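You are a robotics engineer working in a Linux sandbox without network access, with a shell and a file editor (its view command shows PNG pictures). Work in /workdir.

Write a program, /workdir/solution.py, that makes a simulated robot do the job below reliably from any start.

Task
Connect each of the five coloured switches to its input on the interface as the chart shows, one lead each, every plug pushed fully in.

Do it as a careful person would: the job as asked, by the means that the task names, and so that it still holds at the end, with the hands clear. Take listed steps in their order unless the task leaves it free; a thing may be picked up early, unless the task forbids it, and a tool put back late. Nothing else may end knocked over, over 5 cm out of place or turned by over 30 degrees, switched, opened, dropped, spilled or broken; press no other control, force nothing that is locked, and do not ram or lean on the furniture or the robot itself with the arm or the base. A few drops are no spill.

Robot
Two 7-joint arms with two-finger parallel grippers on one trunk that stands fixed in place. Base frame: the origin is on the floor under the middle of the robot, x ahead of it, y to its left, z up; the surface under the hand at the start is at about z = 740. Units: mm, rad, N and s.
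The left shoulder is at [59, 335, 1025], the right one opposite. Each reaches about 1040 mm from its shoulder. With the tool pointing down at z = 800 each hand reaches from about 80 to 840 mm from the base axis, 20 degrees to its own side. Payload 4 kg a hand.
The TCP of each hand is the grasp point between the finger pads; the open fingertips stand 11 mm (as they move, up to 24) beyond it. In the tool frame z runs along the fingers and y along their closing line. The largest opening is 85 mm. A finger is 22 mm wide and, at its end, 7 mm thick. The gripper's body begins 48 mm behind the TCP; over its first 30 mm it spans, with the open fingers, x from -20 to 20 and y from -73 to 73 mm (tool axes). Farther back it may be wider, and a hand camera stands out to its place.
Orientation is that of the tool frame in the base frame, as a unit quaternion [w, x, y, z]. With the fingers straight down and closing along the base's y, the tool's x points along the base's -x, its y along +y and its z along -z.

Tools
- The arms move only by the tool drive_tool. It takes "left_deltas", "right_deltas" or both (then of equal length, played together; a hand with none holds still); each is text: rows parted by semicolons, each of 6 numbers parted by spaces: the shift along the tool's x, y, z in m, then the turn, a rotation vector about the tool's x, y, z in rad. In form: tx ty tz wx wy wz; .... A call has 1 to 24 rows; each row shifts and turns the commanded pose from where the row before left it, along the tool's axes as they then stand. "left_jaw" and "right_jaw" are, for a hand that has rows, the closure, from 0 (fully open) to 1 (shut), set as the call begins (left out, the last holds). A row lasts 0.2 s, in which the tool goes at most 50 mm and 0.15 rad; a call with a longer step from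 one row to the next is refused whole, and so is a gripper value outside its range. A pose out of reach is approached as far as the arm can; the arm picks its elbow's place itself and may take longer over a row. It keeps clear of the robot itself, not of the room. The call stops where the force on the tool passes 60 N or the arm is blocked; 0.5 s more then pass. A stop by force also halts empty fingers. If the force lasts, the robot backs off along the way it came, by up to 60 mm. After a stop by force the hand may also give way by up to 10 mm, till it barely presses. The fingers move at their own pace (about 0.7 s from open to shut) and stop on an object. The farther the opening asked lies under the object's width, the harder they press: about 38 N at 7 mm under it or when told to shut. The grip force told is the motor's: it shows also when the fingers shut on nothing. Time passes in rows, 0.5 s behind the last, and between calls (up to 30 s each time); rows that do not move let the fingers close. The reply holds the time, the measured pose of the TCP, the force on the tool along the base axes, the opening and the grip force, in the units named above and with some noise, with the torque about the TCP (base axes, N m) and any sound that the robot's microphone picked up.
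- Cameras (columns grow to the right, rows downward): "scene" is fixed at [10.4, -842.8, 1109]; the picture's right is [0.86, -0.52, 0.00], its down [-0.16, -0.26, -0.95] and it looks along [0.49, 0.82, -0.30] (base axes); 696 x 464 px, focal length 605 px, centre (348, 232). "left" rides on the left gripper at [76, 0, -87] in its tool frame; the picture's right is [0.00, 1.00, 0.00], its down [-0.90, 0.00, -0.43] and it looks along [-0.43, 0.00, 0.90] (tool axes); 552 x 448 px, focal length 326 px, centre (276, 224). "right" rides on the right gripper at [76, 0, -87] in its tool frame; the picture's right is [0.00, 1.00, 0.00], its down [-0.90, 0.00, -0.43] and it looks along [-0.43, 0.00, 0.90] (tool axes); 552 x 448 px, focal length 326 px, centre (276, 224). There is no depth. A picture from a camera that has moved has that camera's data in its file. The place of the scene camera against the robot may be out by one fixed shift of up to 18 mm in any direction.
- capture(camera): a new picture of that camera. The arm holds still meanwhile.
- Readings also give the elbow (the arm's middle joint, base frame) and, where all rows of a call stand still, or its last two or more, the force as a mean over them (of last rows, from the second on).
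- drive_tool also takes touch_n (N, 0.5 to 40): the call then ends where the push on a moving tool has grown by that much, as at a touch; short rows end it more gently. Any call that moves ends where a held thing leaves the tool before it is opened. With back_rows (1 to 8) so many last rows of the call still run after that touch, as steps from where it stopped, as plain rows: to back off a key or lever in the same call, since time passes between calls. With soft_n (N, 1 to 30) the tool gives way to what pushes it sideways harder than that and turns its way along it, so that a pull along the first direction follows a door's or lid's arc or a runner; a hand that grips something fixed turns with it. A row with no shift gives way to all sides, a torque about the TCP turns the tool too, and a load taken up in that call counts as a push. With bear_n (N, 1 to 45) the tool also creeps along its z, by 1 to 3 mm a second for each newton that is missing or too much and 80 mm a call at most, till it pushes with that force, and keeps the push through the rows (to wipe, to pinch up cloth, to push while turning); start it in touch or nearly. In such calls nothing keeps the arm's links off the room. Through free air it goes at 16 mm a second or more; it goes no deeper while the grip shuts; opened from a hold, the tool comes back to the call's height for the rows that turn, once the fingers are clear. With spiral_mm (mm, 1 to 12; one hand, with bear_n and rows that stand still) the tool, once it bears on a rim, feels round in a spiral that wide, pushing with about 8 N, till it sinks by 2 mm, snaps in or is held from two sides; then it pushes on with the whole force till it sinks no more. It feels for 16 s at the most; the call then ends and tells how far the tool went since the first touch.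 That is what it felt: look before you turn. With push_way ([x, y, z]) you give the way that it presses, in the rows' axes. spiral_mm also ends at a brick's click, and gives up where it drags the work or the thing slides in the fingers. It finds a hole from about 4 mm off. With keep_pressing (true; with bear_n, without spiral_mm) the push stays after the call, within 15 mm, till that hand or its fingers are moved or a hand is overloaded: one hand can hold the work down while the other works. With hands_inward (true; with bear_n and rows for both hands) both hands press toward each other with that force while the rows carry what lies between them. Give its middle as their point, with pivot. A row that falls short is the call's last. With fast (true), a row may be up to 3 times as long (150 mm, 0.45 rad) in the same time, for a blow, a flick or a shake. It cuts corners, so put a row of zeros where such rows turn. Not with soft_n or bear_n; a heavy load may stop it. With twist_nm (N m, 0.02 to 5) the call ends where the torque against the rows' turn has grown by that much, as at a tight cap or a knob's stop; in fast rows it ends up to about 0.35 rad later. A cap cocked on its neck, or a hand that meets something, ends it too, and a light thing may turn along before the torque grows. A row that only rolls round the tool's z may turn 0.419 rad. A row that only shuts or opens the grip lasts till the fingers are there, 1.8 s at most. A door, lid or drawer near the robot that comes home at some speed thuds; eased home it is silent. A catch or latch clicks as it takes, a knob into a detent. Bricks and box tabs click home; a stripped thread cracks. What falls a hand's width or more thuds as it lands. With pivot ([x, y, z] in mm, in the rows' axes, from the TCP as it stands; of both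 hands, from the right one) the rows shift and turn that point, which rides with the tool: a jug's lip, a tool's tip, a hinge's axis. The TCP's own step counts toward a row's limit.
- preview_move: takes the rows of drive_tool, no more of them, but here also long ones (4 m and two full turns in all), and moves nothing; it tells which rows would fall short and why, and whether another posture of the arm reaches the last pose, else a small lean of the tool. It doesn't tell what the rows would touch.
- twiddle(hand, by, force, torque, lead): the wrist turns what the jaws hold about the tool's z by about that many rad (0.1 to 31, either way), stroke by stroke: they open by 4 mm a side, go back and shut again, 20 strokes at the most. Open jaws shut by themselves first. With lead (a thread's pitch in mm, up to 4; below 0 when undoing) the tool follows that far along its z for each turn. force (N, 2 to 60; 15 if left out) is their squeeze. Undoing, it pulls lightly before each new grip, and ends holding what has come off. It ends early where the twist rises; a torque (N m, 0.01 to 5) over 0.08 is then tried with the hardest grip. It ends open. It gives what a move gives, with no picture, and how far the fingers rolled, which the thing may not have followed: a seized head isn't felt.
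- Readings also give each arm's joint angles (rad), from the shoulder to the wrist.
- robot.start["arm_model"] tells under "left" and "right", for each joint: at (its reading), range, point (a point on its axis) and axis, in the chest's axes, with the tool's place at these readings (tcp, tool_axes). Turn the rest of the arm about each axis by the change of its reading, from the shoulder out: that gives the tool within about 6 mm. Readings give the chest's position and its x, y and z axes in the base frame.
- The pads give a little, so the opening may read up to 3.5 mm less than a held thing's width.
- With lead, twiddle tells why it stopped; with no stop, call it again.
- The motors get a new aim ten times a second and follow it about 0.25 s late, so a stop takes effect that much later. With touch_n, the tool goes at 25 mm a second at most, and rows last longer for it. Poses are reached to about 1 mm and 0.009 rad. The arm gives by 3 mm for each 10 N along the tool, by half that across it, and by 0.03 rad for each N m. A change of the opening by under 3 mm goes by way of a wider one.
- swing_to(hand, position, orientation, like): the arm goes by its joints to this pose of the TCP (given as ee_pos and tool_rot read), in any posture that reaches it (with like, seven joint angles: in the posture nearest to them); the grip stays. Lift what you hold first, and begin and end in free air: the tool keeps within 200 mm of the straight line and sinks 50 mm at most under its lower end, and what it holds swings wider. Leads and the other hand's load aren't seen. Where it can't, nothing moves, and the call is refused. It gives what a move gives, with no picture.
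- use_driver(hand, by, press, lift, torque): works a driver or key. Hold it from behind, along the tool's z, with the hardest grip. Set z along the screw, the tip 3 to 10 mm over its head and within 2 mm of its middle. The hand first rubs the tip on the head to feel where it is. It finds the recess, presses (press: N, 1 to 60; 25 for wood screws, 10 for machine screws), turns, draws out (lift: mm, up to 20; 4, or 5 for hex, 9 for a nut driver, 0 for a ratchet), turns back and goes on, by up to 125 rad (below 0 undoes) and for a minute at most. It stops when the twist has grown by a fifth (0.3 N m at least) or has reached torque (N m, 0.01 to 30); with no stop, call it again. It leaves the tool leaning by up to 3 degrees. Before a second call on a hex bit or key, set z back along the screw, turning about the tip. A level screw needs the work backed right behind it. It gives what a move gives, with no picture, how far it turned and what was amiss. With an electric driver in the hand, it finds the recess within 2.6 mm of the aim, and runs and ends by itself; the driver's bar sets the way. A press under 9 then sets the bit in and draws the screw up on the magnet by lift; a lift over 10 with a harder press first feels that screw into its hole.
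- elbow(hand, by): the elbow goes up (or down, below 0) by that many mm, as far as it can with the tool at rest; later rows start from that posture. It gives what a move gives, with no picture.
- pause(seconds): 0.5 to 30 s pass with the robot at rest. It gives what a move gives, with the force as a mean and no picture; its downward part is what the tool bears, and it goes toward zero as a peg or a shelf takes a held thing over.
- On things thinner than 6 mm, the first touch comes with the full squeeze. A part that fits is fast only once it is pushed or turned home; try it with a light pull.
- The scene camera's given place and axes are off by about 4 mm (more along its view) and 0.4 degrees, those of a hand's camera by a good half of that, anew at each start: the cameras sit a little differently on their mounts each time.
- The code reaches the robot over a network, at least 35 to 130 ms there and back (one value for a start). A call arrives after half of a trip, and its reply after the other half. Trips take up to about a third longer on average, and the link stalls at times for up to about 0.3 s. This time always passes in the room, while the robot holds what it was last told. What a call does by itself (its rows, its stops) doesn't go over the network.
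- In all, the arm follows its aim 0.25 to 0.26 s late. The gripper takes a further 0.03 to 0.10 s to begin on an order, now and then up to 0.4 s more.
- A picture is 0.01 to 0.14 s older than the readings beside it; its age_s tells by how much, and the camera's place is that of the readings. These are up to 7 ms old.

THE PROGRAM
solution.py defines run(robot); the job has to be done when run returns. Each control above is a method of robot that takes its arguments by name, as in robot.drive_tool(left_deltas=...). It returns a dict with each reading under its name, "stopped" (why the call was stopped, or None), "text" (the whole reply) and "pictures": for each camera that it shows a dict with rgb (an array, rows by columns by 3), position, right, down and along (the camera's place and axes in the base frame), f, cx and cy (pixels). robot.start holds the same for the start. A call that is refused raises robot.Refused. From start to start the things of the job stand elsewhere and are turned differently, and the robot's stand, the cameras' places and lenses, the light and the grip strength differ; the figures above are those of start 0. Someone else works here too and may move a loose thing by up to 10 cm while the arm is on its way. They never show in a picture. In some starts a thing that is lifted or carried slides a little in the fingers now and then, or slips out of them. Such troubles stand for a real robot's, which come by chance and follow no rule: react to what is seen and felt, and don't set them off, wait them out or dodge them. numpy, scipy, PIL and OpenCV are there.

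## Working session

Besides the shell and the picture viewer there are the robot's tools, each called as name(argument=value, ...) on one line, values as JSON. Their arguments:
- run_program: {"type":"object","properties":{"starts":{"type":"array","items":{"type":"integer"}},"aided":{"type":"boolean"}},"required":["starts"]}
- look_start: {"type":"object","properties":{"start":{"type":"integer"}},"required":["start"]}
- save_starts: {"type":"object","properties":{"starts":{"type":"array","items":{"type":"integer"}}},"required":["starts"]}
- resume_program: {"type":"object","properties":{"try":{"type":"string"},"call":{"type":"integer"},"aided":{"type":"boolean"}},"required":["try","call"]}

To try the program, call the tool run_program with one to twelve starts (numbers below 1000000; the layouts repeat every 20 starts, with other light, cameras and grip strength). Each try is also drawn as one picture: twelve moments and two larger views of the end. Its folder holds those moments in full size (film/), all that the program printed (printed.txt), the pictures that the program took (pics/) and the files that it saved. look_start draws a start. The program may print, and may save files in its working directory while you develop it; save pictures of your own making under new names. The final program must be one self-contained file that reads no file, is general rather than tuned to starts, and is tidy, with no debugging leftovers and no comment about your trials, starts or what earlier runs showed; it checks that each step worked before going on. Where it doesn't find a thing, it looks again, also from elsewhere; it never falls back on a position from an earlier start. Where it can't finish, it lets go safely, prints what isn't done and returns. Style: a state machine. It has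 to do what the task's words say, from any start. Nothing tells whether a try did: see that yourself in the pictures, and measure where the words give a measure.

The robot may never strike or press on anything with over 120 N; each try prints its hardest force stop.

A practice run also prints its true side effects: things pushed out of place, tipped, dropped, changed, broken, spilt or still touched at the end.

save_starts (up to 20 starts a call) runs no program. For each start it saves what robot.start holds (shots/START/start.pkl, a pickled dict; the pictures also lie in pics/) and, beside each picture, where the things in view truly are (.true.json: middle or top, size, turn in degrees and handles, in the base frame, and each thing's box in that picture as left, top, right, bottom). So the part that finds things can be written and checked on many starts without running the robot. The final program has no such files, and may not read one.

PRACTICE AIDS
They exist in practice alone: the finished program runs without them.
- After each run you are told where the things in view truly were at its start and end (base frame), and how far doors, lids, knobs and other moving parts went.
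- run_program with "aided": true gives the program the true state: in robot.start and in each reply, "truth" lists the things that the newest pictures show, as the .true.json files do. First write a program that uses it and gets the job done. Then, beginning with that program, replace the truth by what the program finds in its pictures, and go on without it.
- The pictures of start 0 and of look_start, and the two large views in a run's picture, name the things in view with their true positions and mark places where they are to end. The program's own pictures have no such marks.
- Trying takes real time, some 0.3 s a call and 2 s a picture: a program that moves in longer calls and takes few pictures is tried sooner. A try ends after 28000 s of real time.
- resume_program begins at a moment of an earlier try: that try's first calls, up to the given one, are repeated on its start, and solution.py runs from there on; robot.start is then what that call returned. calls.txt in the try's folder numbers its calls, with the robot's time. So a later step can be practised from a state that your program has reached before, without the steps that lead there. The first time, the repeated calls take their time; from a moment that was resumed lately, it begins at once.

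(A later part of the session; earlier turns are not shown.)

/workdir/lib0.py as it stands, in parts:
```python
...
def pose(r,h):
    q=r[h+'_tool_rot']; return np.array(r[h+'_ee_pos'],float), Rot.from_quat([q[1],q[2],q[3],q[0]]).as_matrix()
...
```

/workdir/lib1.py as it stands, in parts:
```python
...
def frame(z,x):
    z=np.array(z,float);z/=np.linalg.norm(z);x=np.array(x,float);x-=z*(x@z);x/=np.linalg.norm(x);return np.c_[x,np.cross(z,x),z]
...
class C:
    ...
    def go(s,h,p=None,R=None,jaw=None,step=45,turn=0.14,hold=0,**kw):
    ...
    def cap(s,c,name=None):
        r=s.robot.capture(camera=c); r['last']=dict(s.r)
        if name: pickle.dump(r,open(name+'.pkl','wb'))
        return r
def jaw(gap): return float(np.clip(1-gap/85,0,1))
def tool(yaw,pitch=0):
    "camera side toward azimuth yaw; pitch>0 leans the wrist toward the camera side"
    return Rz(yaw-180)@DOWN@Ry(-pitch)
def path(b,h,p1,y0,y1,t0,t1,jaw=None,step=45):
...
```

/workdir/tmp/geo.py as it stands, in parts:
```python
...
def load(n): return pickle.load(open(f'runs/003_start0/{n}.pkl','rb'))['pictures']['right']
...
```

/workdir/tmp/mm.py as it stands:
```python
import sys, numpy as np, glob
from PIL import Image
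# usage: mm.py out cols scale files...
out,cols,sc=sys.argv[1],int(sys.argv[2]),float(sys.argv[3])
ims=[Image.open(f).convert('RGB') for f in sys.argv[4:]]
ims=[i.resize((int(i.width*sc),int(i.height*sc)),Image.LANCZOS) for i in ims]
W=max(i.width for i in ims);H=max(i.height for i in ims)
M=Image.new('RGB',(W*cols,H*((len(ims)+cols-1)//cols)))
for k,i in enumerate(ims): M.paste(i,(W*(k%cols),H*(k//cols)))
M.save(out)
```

View /workdir/tmp/v.png

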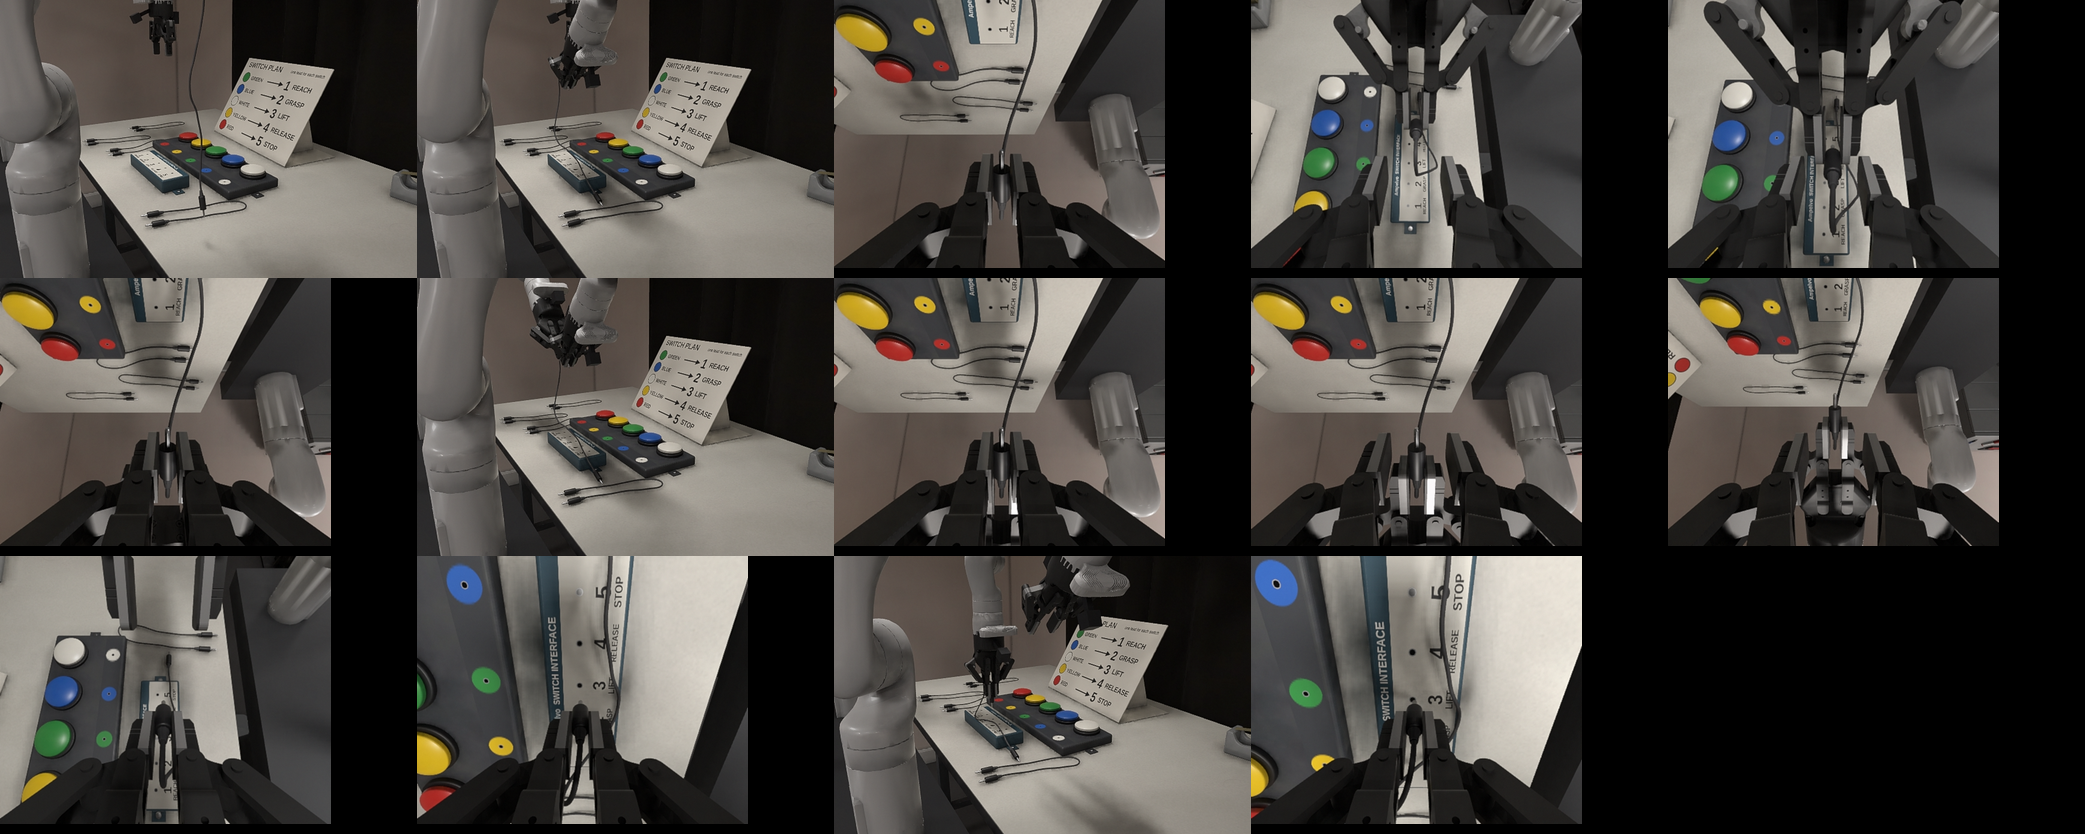

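```bash
cd /workdir; ls runs/005_start0/pics/ | grep png | tr '\n' ' '; tail -3 runs/005_start0/calls.txt; python3 - <<'E'
from PIL import Image
import glob
fs=sorted(glob.glob('runs/005_start0/pics/*.png'))[3:]
sel=[fs[4],fs[9],fs[11],fs[13]]
M=Image.new('RGB',(4*400,500))
for k,f in enumerate(sel):
    M.paste(Image.open(f).crop((226,190,326,315)).resize((400,500),Image.BICUBIC).point(lambda v:255*(v/255)**0.6),(400*k,0))
M.save('tmp/v.png')
E
cat > solution.py <<'E'
import sys; sys.path.insert(0,'/workdir')
from lib1 import *
def run(robot):
    b=C(robot); A='right'; B='left'
    S=np.array([362,-20,778.]); b.cmd[B]=(S+[0,0,24.3+12.5+14+4],tool(270))
    b.go(B,S+[0,0,24.3+12.5+14-5],step=1.5,touch_n=2); b.cap(B,'d0')
    b.go(B,hold=3,bear_n=20,spiral_mm=4); b.cap(B,'d1')
    b.cmd[B]=pose(b.r,B)
    b.go(B,hold=3)
    b.go(B,hold=5,bear_n=30); b.cap(B,'d2')
    b.cmd[B]=pose(b.r,B)
    b.go(B,jaw=jaw(30),hold=2); b.cap(B,'d3')
    b.go(B,b.cmd[B][0]+[0,0,100]); b.cap(B,'d4'); b.cap('scene')
    b.go(B,[350,200,1050]); b.cap('scene')
E
```

```text
000_left.png 000_right.png 000_scene.png 009_scene.png 012_scene.png 013_right.png 015_left.png 018_left.png 019_right.png 021_scene.png 022_right.png 024_right.png 026_right.png 027_left.png 031_left.png 032_scene.png 034_left.png 28 33.2 s capture
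29 34.0 s drive_tool
30 34.2 s capture
```

View /workdir/tmp/v.png

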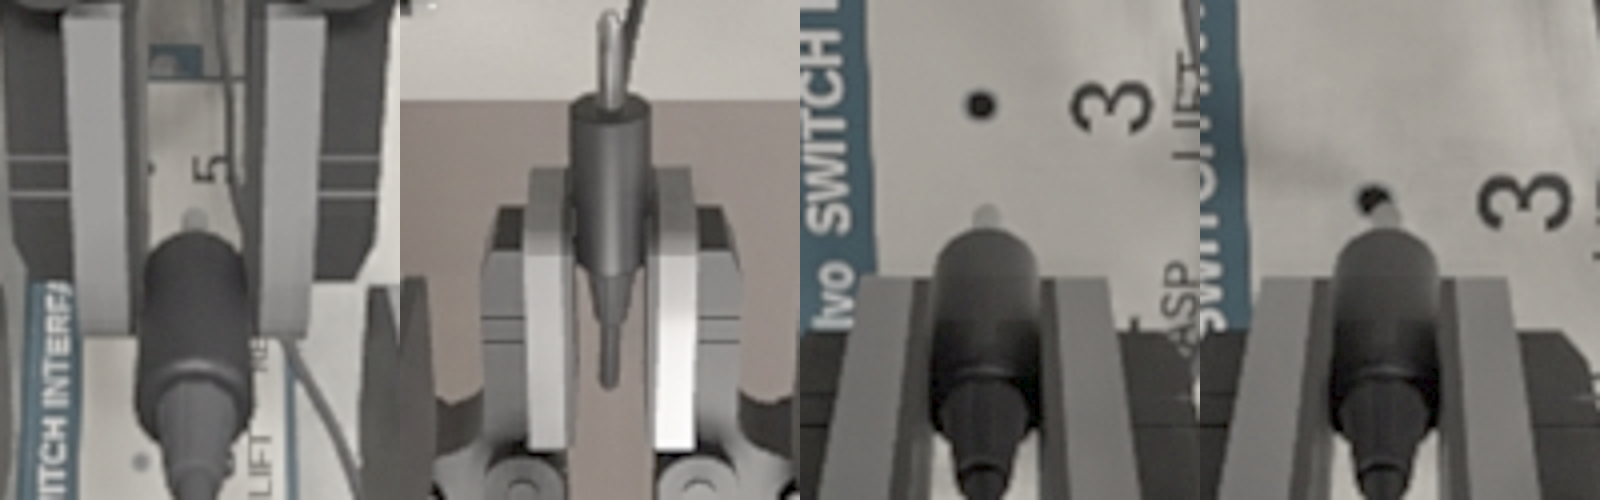

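resume_program(try="005_start0", call=29)

```text
start 0: the program ran to its end; ended at 48 s after 14 calls; force stops 0; side effects: none; picture: runs/006_start0/film.png
truly, at the start (base frame, mm): jack lead middle [585.0, 431.0, 742.0]; jack plug middle [467.0, 446.0, 746.0], turned 82.0 degrees; jack plug middle [469.0, 406.0, 746.0], turned 57.0 degrees; jack lead middle [392.0, 330.0, 742.0]; jack plug middle [278.0, 366.0, 746.0], turned 72.0 degrees; jack plug middle [273.0, 327.0, 746.0], turned 46.0 degrees; jack lead middle [428.0, 225.0, 742.0]; jack plug middle [317.0, 226.0, 746.0], turned 74.0 degrees; jack plug middle [313.0, 187.0, 746.0], turned 61.0 degrees; jack lead middle [375.0, -255.0, 742.0]; jack plug middle [262.0, -216.0, 746.0], turned 71.0 degrees; jack plug middle [256.0, -255.0, 746.0], turned 53.0 degrees; jack lead middle [501.0, -473.0, 742.0]; jack plug middle [399.0, -411.0, 746.0], turned 58.0 degrees; jack plug middle [384.0, -448.0, 746.0], turned 33.0 degrees; red access switch middle [542.0, 150.0, 780.0], slid to -0.0 (shut 0.0, open 3.0)
truly, at the end (base frame, mm): jack lead middle [585.0, 431.0, 742.0]; jack plug middle [467.0, 446.0, 746.0], turned 82.0 degrees; jack plug middle [469.0, 406.0, 746.0], turned 57.0 degrees; jack lead middle [392.0, 330.0, 742.0]; jack plug middle [278.0, 366.0, 746.0], turned 72.0 degrees; jack plug middle [273.0, 327.0, 746.0], turned 46.0 degrees; jack lead middle [428.0, 225.0, 742.0]; jack plug middle [317.0, 226.0, 746.0], turned 74.0 degrees; jack plug middle [313.0, 187.0, 746.0], turned 61.0 degrees; jack lead middle [375.0, -250.0, 742.0]; jack plug middle [262.0, -215.0, 746.0], turned 76.0 degrees; jack plug middle [255.0, -253.0, 746.0], turned 69.0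 degrees; jack lead middle [355.0, -25.0, 791.0]; jack plug middle [364.0, -20.0, 785.0], turned -93.0 degrees; jack plug middle [342.0, -187.0, 750.0], turned 67.0 degrees; red access switch middle [542.0, 150.0, 780.0], slid to -0.0 (shut 0.0, open 3.0)
truly, parts that move: red access switch slides from 0 (shut) to 3 (open) mm: -0 at the start, -0 to -0 on the way, -0 at the end; white access switch slides from 0 (shut) to 3 (open) mm: -0 at the start, -0 to -0 on the way, -0 at the end; green access switch slides from 0 (shut) to 3 (open) mm: -0 at the start, -0 to -0 on the way, -0 at the end
go left [362.  -20.  823.8] err [-0.7 -0.1  3.1] ang [ 0.24 -0.24  0.  ] F [0.0, 0.6, 0.7] gap 11.8 37.9 t 35.8 q [ 0.86  0.63 -0.    1.76  0.01  0.75  0.7 ] stopped in row 6 (left hand): the force on the tool changed by as much as was asked; the commanded pose now lies on the row's line, as far along as the tool got
     ["stopped in row 6 (left hand): the force on the tool changed by as much as was asked; the commanded pose now lies on the row's line, as far along as the tool got"]
go left [361.3 -20.1 826.9] err [  2.3   0.1 -13.9] ang [-0.08 -0.57 -0.  ] F [1.1, 0.7, 1.1] gap 11.8 37.8 t 38.9 q [ 0.86  0.65 -0.    1.78  0.02  0.71  0.7 ] stopped in row 4 (left hand): it sank and bears again, or is held from two sides; the commanded pose is now the measured one
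     ['the left tool went since the first touch: [0.8, 0.2, -12.8]', 'heard: snap', 'stopped in row 4 (left hand): it sank and bears again, or is held from two sides; the commanded pose is now the measured one']
go left [363.6 -20.  813. ] err [0. 0. 0.] ang [-0.08  0.08 -0.  ] F [-0.1, -1.3, 0.6] gap 11.8 38.1 t 40.5 q [ 0.86  0.65 -0.    1.77  0.02  0.71  0.7 ] 
go left [363.6 -20.  813. ] err [ 0.1 -1.3 -6.8] ang [-0.24  0.08 -0.08] F [-3.8, 4.9, 23.9] gap 11.8 37.8 t 42.3 q [ 0.85  0.67 -0.01  1.78  0.02  0.69  0.7 ] 
go left [363.7 -21.3 806.2] err [-0.1  0.   0. ] ang [0. 0. 0.] F [0.8, -0.1, 0.0] gap 30.4 0.0 t 44.2 q [ 0.85  0.66 -0.01  1.78  0.02  0.69  0.69] 
go left [363.7 -21.3 906.2] err [ -0.5  -0.7 -10.6] ang [-0.16 -0.    0.08] F [-0.3, 0.7, 0.2] gap 30.4 0.1 t 45.8 q [ 0.85  0.52 -0.02  1.69  0.02  0.93  0.69] 
go left [ 350.  200. 1050.] err [ 3.2  0.8 -0.2] ang [-0.08 -0.08 -0.  ] F [-0.9, 0.1, -0.3] gap 30.4 0.1 t 48.0 q [ 0.47  0.03  0.06  1.82 -0.    1.28  1.16]
```

```bash
cd /workdir; ls runs/006_start0/pics/ | grep png | tr '\n' ' '; python3 - <<'E'
from PIL import Image
import glob
fs=[f for f in sorted(glob.glob('runs/006_start0/pics/*.png')) if '000_' not in f]
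l=[f for f in fs if 'left' in f]; s=[f for f in fs if 'scene' in f]
M=Image.new('RGB',(1500,375+464))
for k,f in enumerate(l[-5:]):
    M.paste(Image.open(f).crop((226,190,326,315)).resize((300,375),Image.BICUBIC).point(lambda v:255*(v/255)**0.6),(300*k,0))
for k,f in enumerate(s[-2:]): M.paste(Image.open(f).crop((150,150,498,382)).resize((696,464),Image.BICUBIC),(700*k,375))
M.save('tmp/v.png')
E
```

```text
037_left.png 040_left.png 043_left.png 046_left.png 048_left.png 049_scene.png 051_scene.png 
```

View /workdir/tmp/v.png

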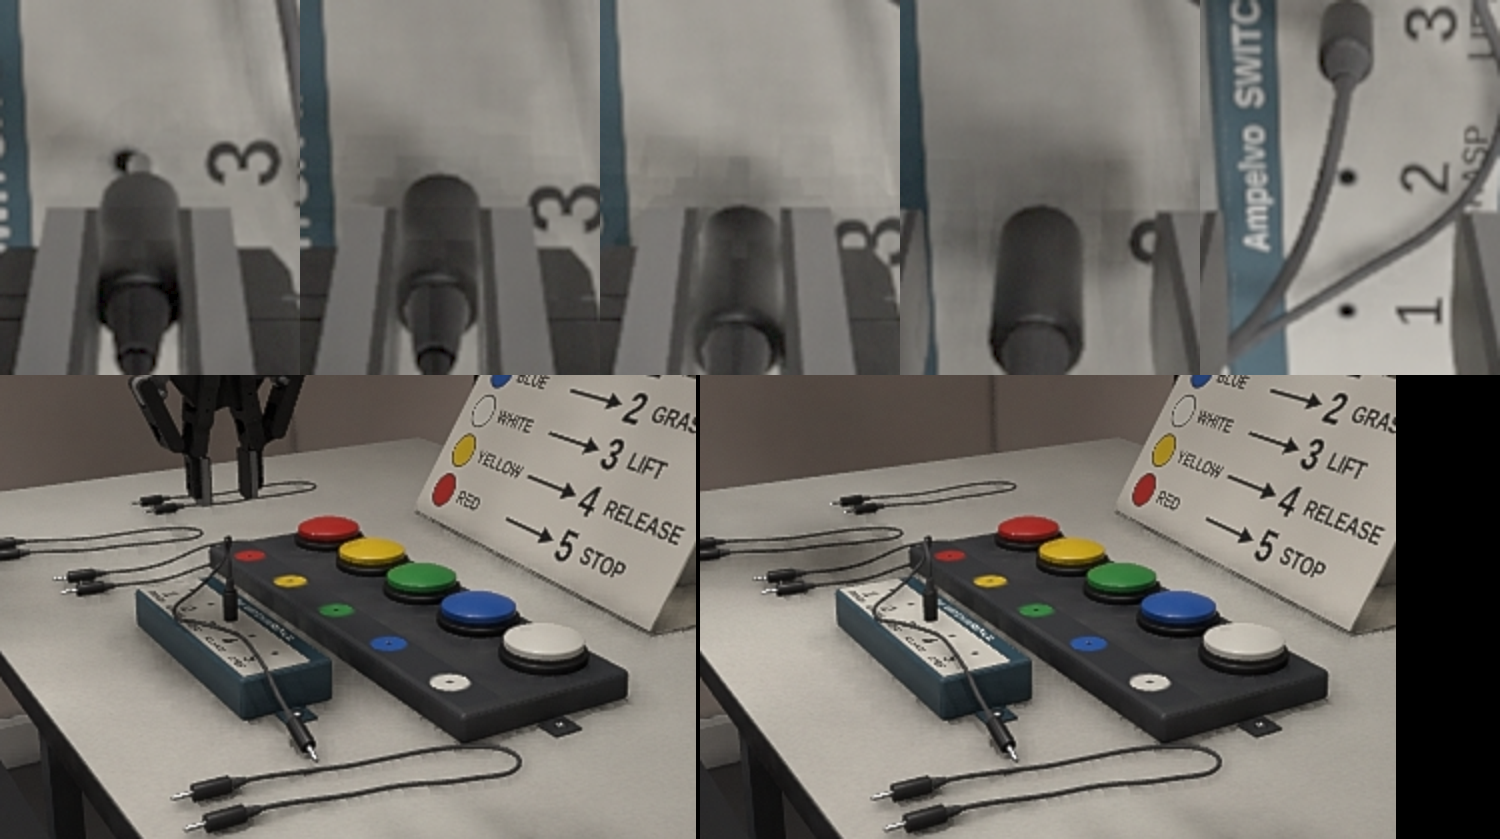

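```bash
cd /workdir; mkdir -p src; cat > src/a_head.py <<'E'
"""Connect five coloured switches to the inputs of a switch interface, as the chart shows.

The plugs lie flat and the sockets face up, so both hands work on every plug: one picks it
up from above by the front of its barrel, the other takes it from behind, along its axis,
and pushes it home. Lengths are in mm, angles in degrees, places in the base frame.
"""
import itertools
import re

import cv2
import numpy as np
from scipy.optimize import least_squares
from scipy.spatial.transform import Rotation

UP = np.array([0.0, 0.0, 1.0])
SIDE = {"left": 1, "right": -1}
OTHER = {"left": "right", "right": "left"}

# The robot.
FULL_GAP = 85.0
FINGER_REACH = 24.3             # from the TCP to the tips of nearly shut fingers
FINGER_HALF_WIDTH = 11.0
CAMERA_MOUNT = np.array([76.0, 0.0, -87.0])
CLEAR_VIEW = 13.0               # lean of the tool at which the finger-free view points down
WRIST_BEHIND_TCP = 310.0
WRIST_RANGE = (262.0, 715.0)    # distances of the wrist from the shoulder that the elbow allows

# A jack plug. Its place is the middle of the barrel's face, its axis points along the pin.
PIN_LENGTH = 14.0
BARREL_LENGTH = 26.0
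BARREL_RADIUS = 6.0
RELIEF_LENGTH = 10.0
E
cat > src/b_motion.py <<'E'


# ---------------------------------------------------------------- geometry

def unit(v):
    v = np.asarray(v, float)
    return v / np.linalg.norm(v, axis=-1, keepdims=True)


def wrap(angle):
    return (angle + 180.0) % 360.0 - 180.0


def heading(v):
    return np.degrees(np.arctan2(v[1], v[0]))


def direction(yaw, rise=0.0):
    yaw, rise = np.broadcast_arrays(np.radians(yaw), np.radians(rise))
    return np.stack([np.cos(yaw) * np.cos(rise), np.sin(yaw) * np.cos(rise), np.sin(rise)], -1)


def turn(axis, angle):
    return Rotation.from_rotvec(np.radians(angle) * np.asarray(axis, float)).as_matrix()


def angle_between(a, b):
    return np.degrees(Rotation.from_matrix(a.T @ b).magnitude())


def tool(yaw, lean=0.0):
    """Fingers down, the camera toward `yaw`, the wrist leaning that way by `lean`."""
    return turn(UP, yaw) @ np.diag([1.0, -1.0, -1.0]) @ turn([0, 1, 0], -lean)


def tilt_and_yaw(rot):
    """Split an orientation into a tilt (rotation vector) after an upright tool's yaw."""
    axis = np.cross(-UP, rot[:, 2])
    sine = np.linalg.norm(axis)
    tilt = axis * np.arctan2(sine, -rot[2, 2]) / max(sine, 1e-9)
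    return tilt, heading(Rotation.from_rotvec(-tilt).as_matrix() @ rot[:, 0])


# ---------------------------------------------------------------- the arms

class Trouble(Exception):
    """A step did not work out."""


class Hand:
    """One arm with its gripper and camera."""

    def __init__(self, robot, name, readings):
        self.robot, self.name, self.readings = robot, name, readings
        self.side = SIDE[name]
        chest = np.array(robot.start["chest axes"]).T
        shoulder = robot.start["arm_model"][name]["point"][1]
        self.shoulder = chest @ shoulder + robot.start["chest position"]
        self.mount_error = np.zeros(6)
        self.aim = self.pose

    def read(self, what):
        return self.readings[f"{self.name}_{what}"]

    @property
    def pose(self):
        w, x, y, z = self.read("tool_rot")
        return np.array(self.read("ee_pos")), Rotation.from_quat([x, y, z, w]).as_matrix()

    @property
    def gap(self):
        return self.read("finger_gap")

    @property
    def holds_plug(self):
        return self.read("grasp_force") > 10 and abs(self.gap - 2 * BARREL_RADIUS) < 3.5

    def slack(self, pos, rot):
        """How far the wrist stays from the limits of its reach in this pose."""
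        span = np.linalg.norm(pos - WRIST_BEHIND_TCP * rot[:, 2] - self.shoulder)
        return min(span - WRIST_RANGE[0], WRIST_RANGE[1] - span)

    def drive(self, poses, gap=None, **options):
        """Go through these poses, one a row. Returns the last reply."""
        for first in range(0, len(poses), 24):
            rows, (pos, rot) = [], self.aim
            for to_pos, to_rot in poses[first:first + 24]:
                spin = Rotation.from_matrix(rot.T @ to_rot).as_rotvec()
                rows.append(" ".join(f"{v:.6f}" for v in (*rot.T @ (to_pos - pos) / 1000, *spin)))
                pos, rot = to_pos, to_rot
            call = {f"{self.name}_deltas": "; ".join(rows), **options}
            if gap is not None:
                call[f"{self.name}_jaw"] = 1 - gap / FULL_GAP
            reply = self.robot.drive_tool(**call)
            self.readings.update(reply)
            self.aim = pos, rot
            if reply["stopped"] or "bear_n" in options or not self.is_at(pos, rot, 8, 3):
                self.aim = self.pose
                break
        return reply

    def is_at(self, pos, rot, shift, angle):
        now_pos, now_rot = self.pose
        return np.linalg.norm(now_pos - pos) < shift and angle_between(now_rot, rot) < angle

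    def wrist_roll(self):
        """The camera's yaw from the arm's own heading, counted on past half a turn."""
        pos, rot = self.aim
        roll = heading(pos - self.shoulder) - tilt_and_yaw(rot)[1]
        joint = self.side * np.degrees(self.read("joint angles")[6])
        return -(-joint + wrap(roll + joint))

    def line(self, pos, rot, step):
        """Poses on the straight way there, turning the way round that the wrist allows."""
        from_pos, from_rot = self.aim
        (from_tilt, from_yaw), (tilt, yaw) = tilt_and_yaw(from_rot), tilt_and_yaw(rot)
        spin = wrap(yaw - from_yaw)
        swing = wrap(heading(pos - self.shoulder) - heading(from_pos - self.shoulder))
        roll = self.wrist_roll() + spin - swing
        if abs(roll) > (195 if abs(spin) > 45 else 225):
            spin -= 360 * np.sign(roll)
        sweep = np.hypot(np.radians(spin), 1.2 * np.linalg.norm(tilt - from_tilt))
        count = int(max(np.linalg.norm(pos - from_pos) / step, sweep / 0.135)) + 1
        return [(from_pos + f * (pos - from_pos),
                 Rotation.from_rotvec(from_tilt + f * (tilt - from_tilt)).as_matrix()
                 @ tool(from_yaw + f * spin)) for f in np.arange(1, count + 1) / count]

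    def move(self, pos, rot=None, step=45.0, rest=0, **options):
        """Go straight to a pose, and rest there for some rows."""
        pos = np.asarray(pos, float)
        rot = self.aim[1] if rot is None else rot
        reply = self.drive(self.line(pos, rot, step) + [(pos, rot)] * rest, **options)
        if not self.is_at(pos, rot, 8, 3) and not (reply["stopped"] and "touch_n" in options):
            raise Trouble(f"the {self.name} hand did not get to {np.round(pos)}")
        return reply

    def shift(self, offset, **options):
        return self.move(self.aim[0] + offset, **options)

    def grip(self, gap):
        return self.drive([self.aim], gap=gap)

    def picture(self):
        return View(self.robot.capture(camera=self.name)["pictures"][self.name], self)

    def look(self, target, distance, yaw, lean=0.0, **options):
        """A picture of a place from above, or from a camera leaning toward `yaw`."""
        rot = tool(yaw, lean - CLEAR_VIEW)
        eye = target + distance * direction(yaw, 90 - lean)
        self.move(eye - rot @ CAMERA_MOUNT, rot, rest=1, **options)
        return self.picture()
E
cat > src/c_view0.py <<'E'


class View:
    def __init__(self, picture, hand): self.p=picture
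E
cat > src/z_collect.py <<'E'


def run(robot):
    import pickle, time
    t0=time.time()
    readings=dict(robot.start)
    H={n:Hand(robot,n,readings) for n in SIDE}
    out={}
    def look(tag,h,*a,**k):
        try:
            v=H[h].look(*a,**k); out[tag]=(h,v.p)
        except Trouble as e: print('TROUBLE',tag,e)
        print(tag,h,readings['clock'],H[h].read('joint angles'),round(H[h].wrist_roll()),np.round(H[h].pose[0]-H[h].aim[0],1))
    sw=[t for t in robot.start['truth'] if 'switch' in t['name']][0]
    yc=sw['centre'][1]-{'red':170,'yellow':85,'green':0,'blue':-85,'white':-170}[sw['name'].split()[0]]
    xc=sw['centre'][0]-132
    for h in H: H[h].move([430,SIDE[h]*380,1080],tool(180-SIDE[h]*-10))
    for h in ('right','left'):
        s=SIDE[h]
        if h=='right':
            look('over',h,np.array([470,0,740.]),450,180)
            look('chart',h,np.array([xc+310,yc,850.]),400,180,35)
        c=np.array([xc,yc,770.])
        look('c0'+h,h,c,260,180)
        look('c1'+h,h,c+[0,-s*0,0],260,-s*90,10)
        look('c2'+h,h,c,260,0,-15)
        look('s0'+h,h,np.array([400,yc+s*230,740.]),400,s*90)
        look('s1'+h,h,np.array([400,yc+s*470,740.]),400,s*90)
    out['truth']=robot.start['truth']; out['c']=(xc,yc)
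    pickle.dump(out,open('survey.pkl','wb'))
    print('real',time.time()-t0)
E
cat src/a_head.py src/b_motion.py src/c_view0.py src/z_collect.py > solution.py; python3 - <<'E'
import sys; sys.path.insert(0,'/workdir')
import solution as S, lib1, numpy as np, pickle
print(np.abs(S.tool(37,20)-lib1.tool(37,20)).max(), S.tilt_and_yaw(S.tool(37,20)))
class R: start=pickle.load(open('shots/0/start.pkl','rb'))
for n in ('left','right'):
    h=S.Hand(R,n,dict(R.start)); print(h.wrist_roll())
E
```

```text
1.1102230246251565e-16 (array([-0.21,  0.28,  0.  ]), np.float64(36.99999999999999))
194.15748794009073
-212.03798601254164
```

```bash
cd /workdir; python3 - <<'E'
s=open('src/b_motion.py').read()
s=s.replace('''        roll = heading(pos - self.shoulder) - tilt_and_yaw(rot)[1]
        joint = self.side * np.degrees(self.read("joint angles")[6])
        return -(-joint + wrap(roll + joint))''','''        roll = tilt_and_yaw(rot)[1] - heading(pos - self.shoulder)
        joint = -self.side * np.degrees(self.read("joint angles")[6])
        return joint + wrap(roll - joint)''')
open('src/b_motion.py','w').write(s)
E
cat src/a_head.py src/b_motion.py src/c_view0.py src/z_collect.py > solution.py
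```

```text
(no output)
```

run_program(starts=[1,17], aided=true)

```text
start 1: the program ran to its end; ended at 39 s after 26 calls; force stops 0; side effects: none; picture: runs/007_start1/film.png
truly, at the start (base frame, mm): jack lead middle [480.0, 496.0, 743.0]; jack plug middle [392.0, 577.0, 746.0], turned 56.0 degrees; jack plug middle [370.0, 544.0, 746.0], turned 55.0 degrees; jack lead middle [553.0, 465.0, 743.0]; jack plug middle [435.0, 448.0, 746.0], turned -88.0 degrees; jack plug middle [447.0, 409.0, 746.0], turned -67.0 degrees; jack lead middle [506.0, 317.0, 743.0]; jack plug middle [426.0, 303.0, 746.0], turned 44.0 degrees; jack plug middle [405.0, 268.0, 746.0], turned 19.0 degrees; jack lead middle [590.0, -248.0, 744.0]; jack plug middle [493.0, -176.0, 746.0], turned -126.0 degrees; jack plug middle [482.0, -205.0, 746.0], turned -121.0 degrees; jack lead middle [560.0, -233.0, 743.0]; jack plug middle [442.0, -254.0, 746.0], turned 106.0 degrees; jack plug middle [457.0, -292.0, 746.0], turned -68.0 degrees; blue access switch middle [592.0, -5.0, 780.0], slid to -0.0 (shut 0.0, open 3.0)
truly, at the end (base frame, mm): jack lead middle [480.0, 496.0, 743.0]; jack plug middle [392.0, 577.0, 746.0], turned 56.0 degrees; jack plug middle [370.0, 544.0, 746.0], turned 55.0 degrees; jack lead middle [553.0, 465.0, 743.0]; jack plug middle [435.0, 448.0, 746.0], turned -88.0 degrees; jack plug middle [447.0, 409.0, 746.0], turned -67.0 degrees; jack lead middle [506.0, 317.0, 743.0]; jack plug middle [426.0, 303.0, 746.0], turned 44.0 degrees; jack plug middle [405.0, 268.0, 746.0], turned 19.0 degrees; jack lead middle [590.0, -248.0, 744.0]; jack plug middle [493.0, -176.0, 746.0], turned -126.0 degrees; jack plug middle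 [482.0, -205.0, 746.0], turned -121.0 degrees; jack lead middle [560.0, -233.0, 743.0]; jack plug middle [442.0, -254.0, 746.0], turned 106.0 degrees; jack plug middle [457.0, -292.0, 746.0], turned -68.0 degrees; white access switch middle [592.0, -90.0, 780.0], slid to -0.0 (shut 0.0, open 3.0)
truly, parts that move: blue access switch slides from 0 (shut) to 3 (open) mm: -0 at the start, -0 to -0 on the way, -0 at the end; red access switch slides from 0 (shut) to 3 (open) mm: -0 at the start, -0 to -0 on the way, -0 at the end; green access switch slides from 0 (shut) to 3 (open) mm: -0 at the start, -0 to -0 on the way, -0 at the end; white access switch slides from 0 (shut) to 3 (open) mm: -0 at the start, -0 to -0 on the way, -0 at the end
over right 6.7 [0.504, 0.881, -0.243, 0.393, 0.054, 2.053, 2.484] 144 [-2.1 -3.3 -0.7]
chart right 8.9 [0.705, 0.876, -0.068, 0.314, 0.311, 1.646, 2.473] 144 [-2.3 -4.3  0.9]
c0right right 11.0 [0.581, 0.979, -0.255, 0.712, 0.059, 1.62, 2.396] 137 [-1.2 -3.7 -0.7]
c1right right 14.4 [0.81, 0.63, 0.122, 1.344, -0.119, 1.131, 0.904] 46 [-0.5 -2.9 -1.8]
c2right right 18.0 [1.773, 0.632, 0.874, 1.826, -0.073, 0.616, -1.019] -54 [-0.5 -1.5 -1.6]
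s0right right 21.5 [1.485, 0.574, 1.278, 1.511, -0.335, 1.499, -1.787] -125 [-2.4 -3.5 -2.8]
s1right right 23.7 [1.326, 0.269, 1.449, 1.845, -0.054, 1.23, -1.442] -90 [-3.2 -3.  -5.1]
c0left left 26.2 [0.091, 0.878, -0.792, 1.148, 0.429, 1.497, 2.344] -151 [-0.6 -0.1 -1.5]
c1left left 29.6 [0.178, 0.483, -0.436, 1.653, 0.176, 1.021, 0.911] -61 [-0.5 -0.2  0.5]
c2left left 33.2 [1.511, 0.283, 0.637, 2.248, 0.553, 0.415, -1.401] 39 [-0.2  0.2  0.2]
s0left left 36.7 [1.141, 0.218, 0.918, 1.747, 0.051, 1.318, -1.813] 103 [-0.4  0.4 -0.5]
s1left left 38.9 [0.618, 0.199, 1.084, 1.787, 0.031, 1.162, -1.131] 65 [0.2 1.6 0.6]
real 43.31414198875427

start 17: the program ran to its end; ended at 41 s after 26 calls; force stops 0; side effects: none; picture: runs/007_start17/film.png
truly, at the start (base frame, mm): jack lead middle [595.0, 237.0, 742.0]; jack plug middle [482.0, 276.0, 746.0], turned 70.0 degrees; jack plug middle [476.0, 236.0, 746.0], turned 45.0 degrees; jack lead middle [424.0, 139.0, 742.0]; jack plug middle [317.0, 147.0, 746.0], turned 61.0 degrees; jack plug middle [306.0, 108.0, 746.0], turned 57.0 degrees; jack lead middle [424.0, 61.0, 742.0]; jack plug middle [343.0, 51.0, 746.0], turned 43.0 degrees; jack plug middle [324.0, 16.0, 746.0], turned 37.0 degrees; jack lead middle [543.0, -382.0, 742.0]; jack plug middle [431.0, -335.0, 746.0], turned 74.0 degrees; jack plug middle [426.0, -374.0, 746.0], turned 68.0 degrees; jack lead middle [436.0, -398.0, 742.0]; jack plug middle [334.0, -350.0, 746.0], turned 101.0 degrees; jack plug middle [354.0, -384.0, 746.0], turned 83.0 degrees; white access switch middle [592.0, -290.0, 780.0], slid to -0.0 (shut 0.0, open 3.0)
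truly, at the end (base frame, mm): jack lead middle [595.0, 237.0, 742.0]; jack plug middle [482.0, 276.0, 746.0], turned 70.0 degrees; jack plug middle [476.0, 236.0, 746.0], turned 45.0 degrees; jack lead middle [424.0, 139.0, 742.0]; jack plug middle [317.0, 147.0, 746.0], turned 61.0 degrees; jack plug middle [306.0, 108.0, 746.0], turned 57.0 degrees; jack lead middle [424.0, 61.0, 742.0]; jack plug middle [343.0, 51.0, 746.0], turned 43.0 degrees; jack plug middle [324.0, 16.0, 746.0], turned 37.0 degrees; jack lead middle [543.0, -382.0, 742.0]; jack plug middle [431.0, -335.0, 746.0], turned 74.0 degrees; jack plug middle [426.0, -374.0, 746.0], turned 68.0 degrees; jack lead middle [436.0, -398.0, 742.0]; jack plug middle [334.0, -350.0, 746.0], turned 101.0 degrees; jack plug middle [354.0, -384.0, 746.0], turned 83.0 degrees; red access switch middle [592.0, 50.0, 780.0], slid to -0.0 (shut 0.0, open 3.0)
truly, parts that move: white access switch slides from 0 (shut) to 3 (open) mm: -0 at the start, -0 to -0 on the way, -0 at the end; yellow access switch slides from 0 (shut) to 3 (open) mm: -0 at the start, -0 to -0 on the way, -0 at the end; green access switch slides from 0 (shut) to 3 (open) mm: -0 at the start, -0 to -0 on the way, -0 at the end; red access switch slides from 0 (shut) to 3 (open) mm: -0 at the start, -0 to -0 on the way, -0 at the end
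over right 8.0 [0.492, 0.888, -0.286, 0.387, 0.082, 2.049, 2.477] 144 [-0.4 -2.  -1.7]
chart right 10.2 [0.298, 0.501, -0.227, 1.025, 0.293, 1.286, 2.63] 160 [-0.4 -1.3 -0.2]
c0right right 12.3 [0.234, 0.721, -0.279, 1.248, 0.084, 1.396, 2.651] 155 [-1.1 -0.5 -0.6]
c1right right 15.7 [0.457, 0.407, 0.094, 1.724, -0.105, 0.997, 1.253] 65 [ 0.1 -0.5  0.3]
c2right right 19.2 [1.81, 0.302, 1.117, 2.353, 0.192, 0.295, -0.935] -35 [-0.1 -0.7 -0.1]
s0right right 22.7 [1.393, 0.354, 1.477, 1.794, -0.133, 1.299, -1.463] -97 [-1.3 -1.4 -0.1]
s1right right 24.8 [0.6, 0.311, 1.295, 1.758, -0.131, 1.159, -0.866] -60 [-0.4 -0.5  0.3]
c0left left 28.4 [0.613, 1.159, -0.616, 0.38, 0.389, 1.817, 2.283] -135 [0.5 0.3 0.4]
c1left left 31.7 [0.632, 0.733, -0.319, 1.178, 0.188, 1.222, 0.639] -43 [0.5 0.2 0.4]
c2left left 35.2 [1.47, 0.595, 0.377, 1.667, 0.36, 0.745, -1.419] 56 [-0.  -0.3  0.6]
s0left left 38.7 [1.189, 0.475, 0.649, 1.365, -0.091, 1.518, -2.14] 129 [ 0.  -0.   1.3]
s1left left 40.8 [0.944, 0.154, 0.759, 1.785, 0.122, 1.292, -1.799] 97 [-1.7  0.6 -0.6]
real 44.82966232299805
```

```bash
cd /workdir; python3 tmp/mm.py tmp/v.png 4 0.7 $(ls runs/007_start17/pics/*.png | grep -v 000_)
```

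```text
(no output)
```

View /workdir/tmp/v.png

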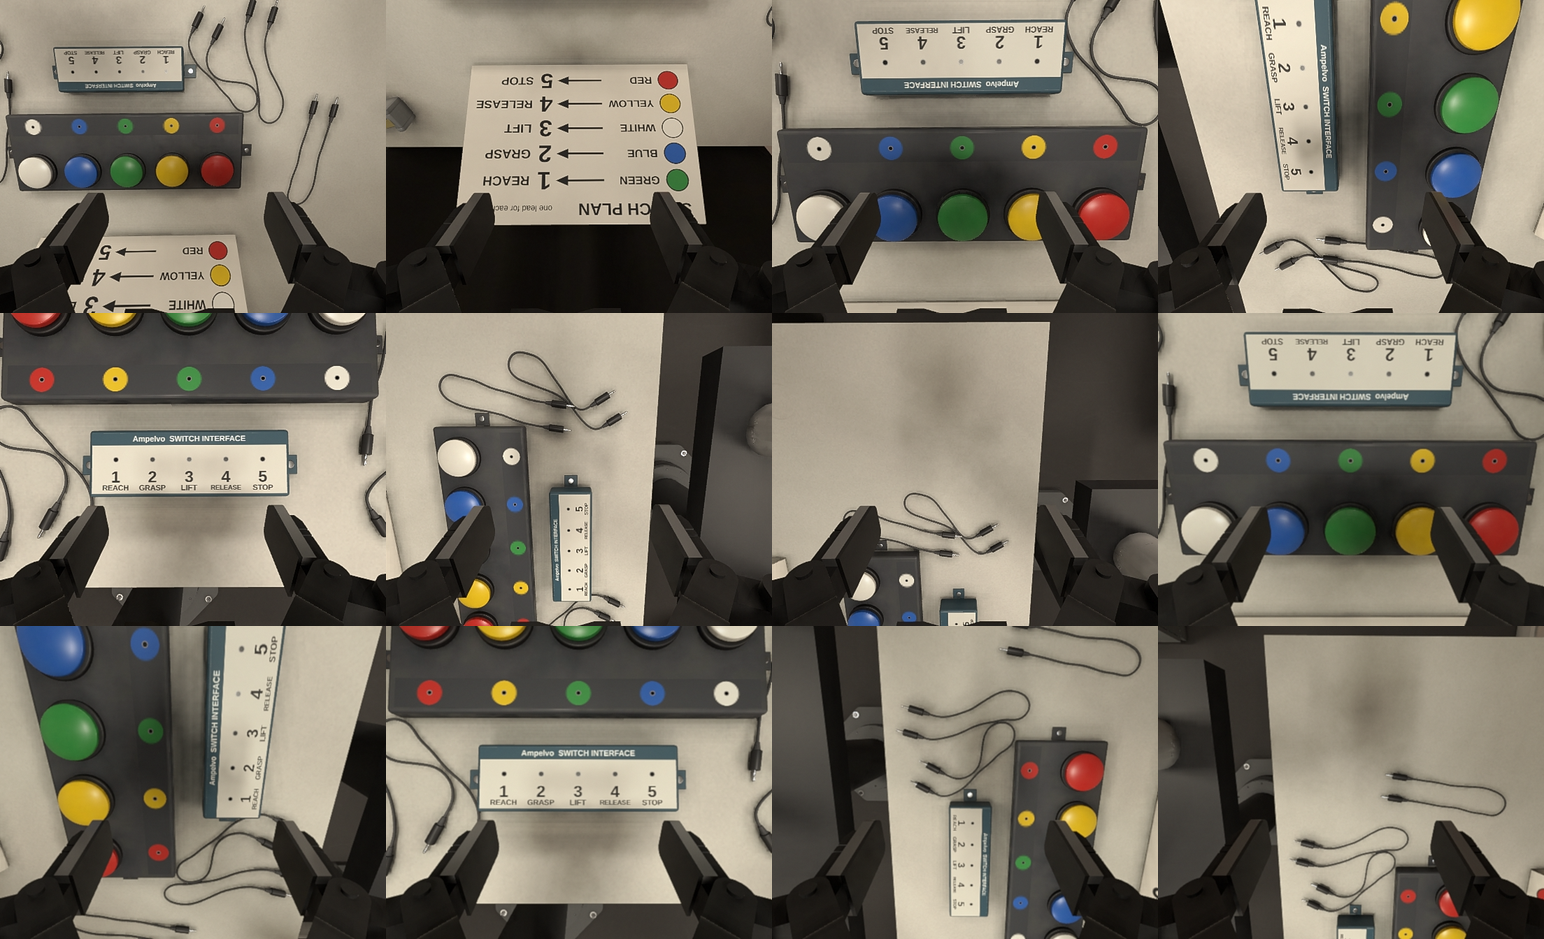

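```bash
cd /workdir; python3 - <<'E'
s=open('src/b_motion.py').read()
s=s.replace('''        self.aim = self.pose

    def read''','''        self.aim = self.pose        # where the hand is meant to be
        self.sent = self.pose       # estimate of the commanded pose, which the rows start from

    def read''')
s=s.replace('''rows, (pos, rot) = [], self.aim
''','''rows, (pos, rot) = [], self.sent
''')
s=s.replace('''                self.aim = self.pose
                break
        return reply''','''                self.aim = self.sent = self.pose
                break
            now_pos, now_rot = self.pose
            half = Rotation.from_matrix(rot.T @ now_rot).as_rotvec() / 2
            self.sent = (pos + now_pos) / 2, rot @ Rotation.from_rotvec(half).as_matrix()
        return reply''')
s=s.replace("pos - from_pos) / step, sweep / 0.135","pos - from_pos) / step, sweep / 0.125").replace("step=45.0","step=42.0")
open('src/b_motion.py','w').write(s)
s=open('src/a_head.py').read()
s=s.replace("CLEAR_VIEW = 13.0 ","CLEAR_VIEW = 11.0 ")
open('src/a_head.py','w').write(s)
s=open('src/z_collect.py').read()
s=s.replace("np.array([470,0,740.]),450,180)","np.array([480,0,760.]),420,180,18)").replace("c,260,180)","c,270,180,22)").replace("260,-s*90,10)","290,-s*90,-15)").replace("c,260,0,-15)","c,260,0,-10)")
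open('src/z_collect.py','w').write(s)
E
cat src/a_head.py src/b_motion.py src/c_view0.py src/z_collect.py > solution.py
```

```text
(no output)
```

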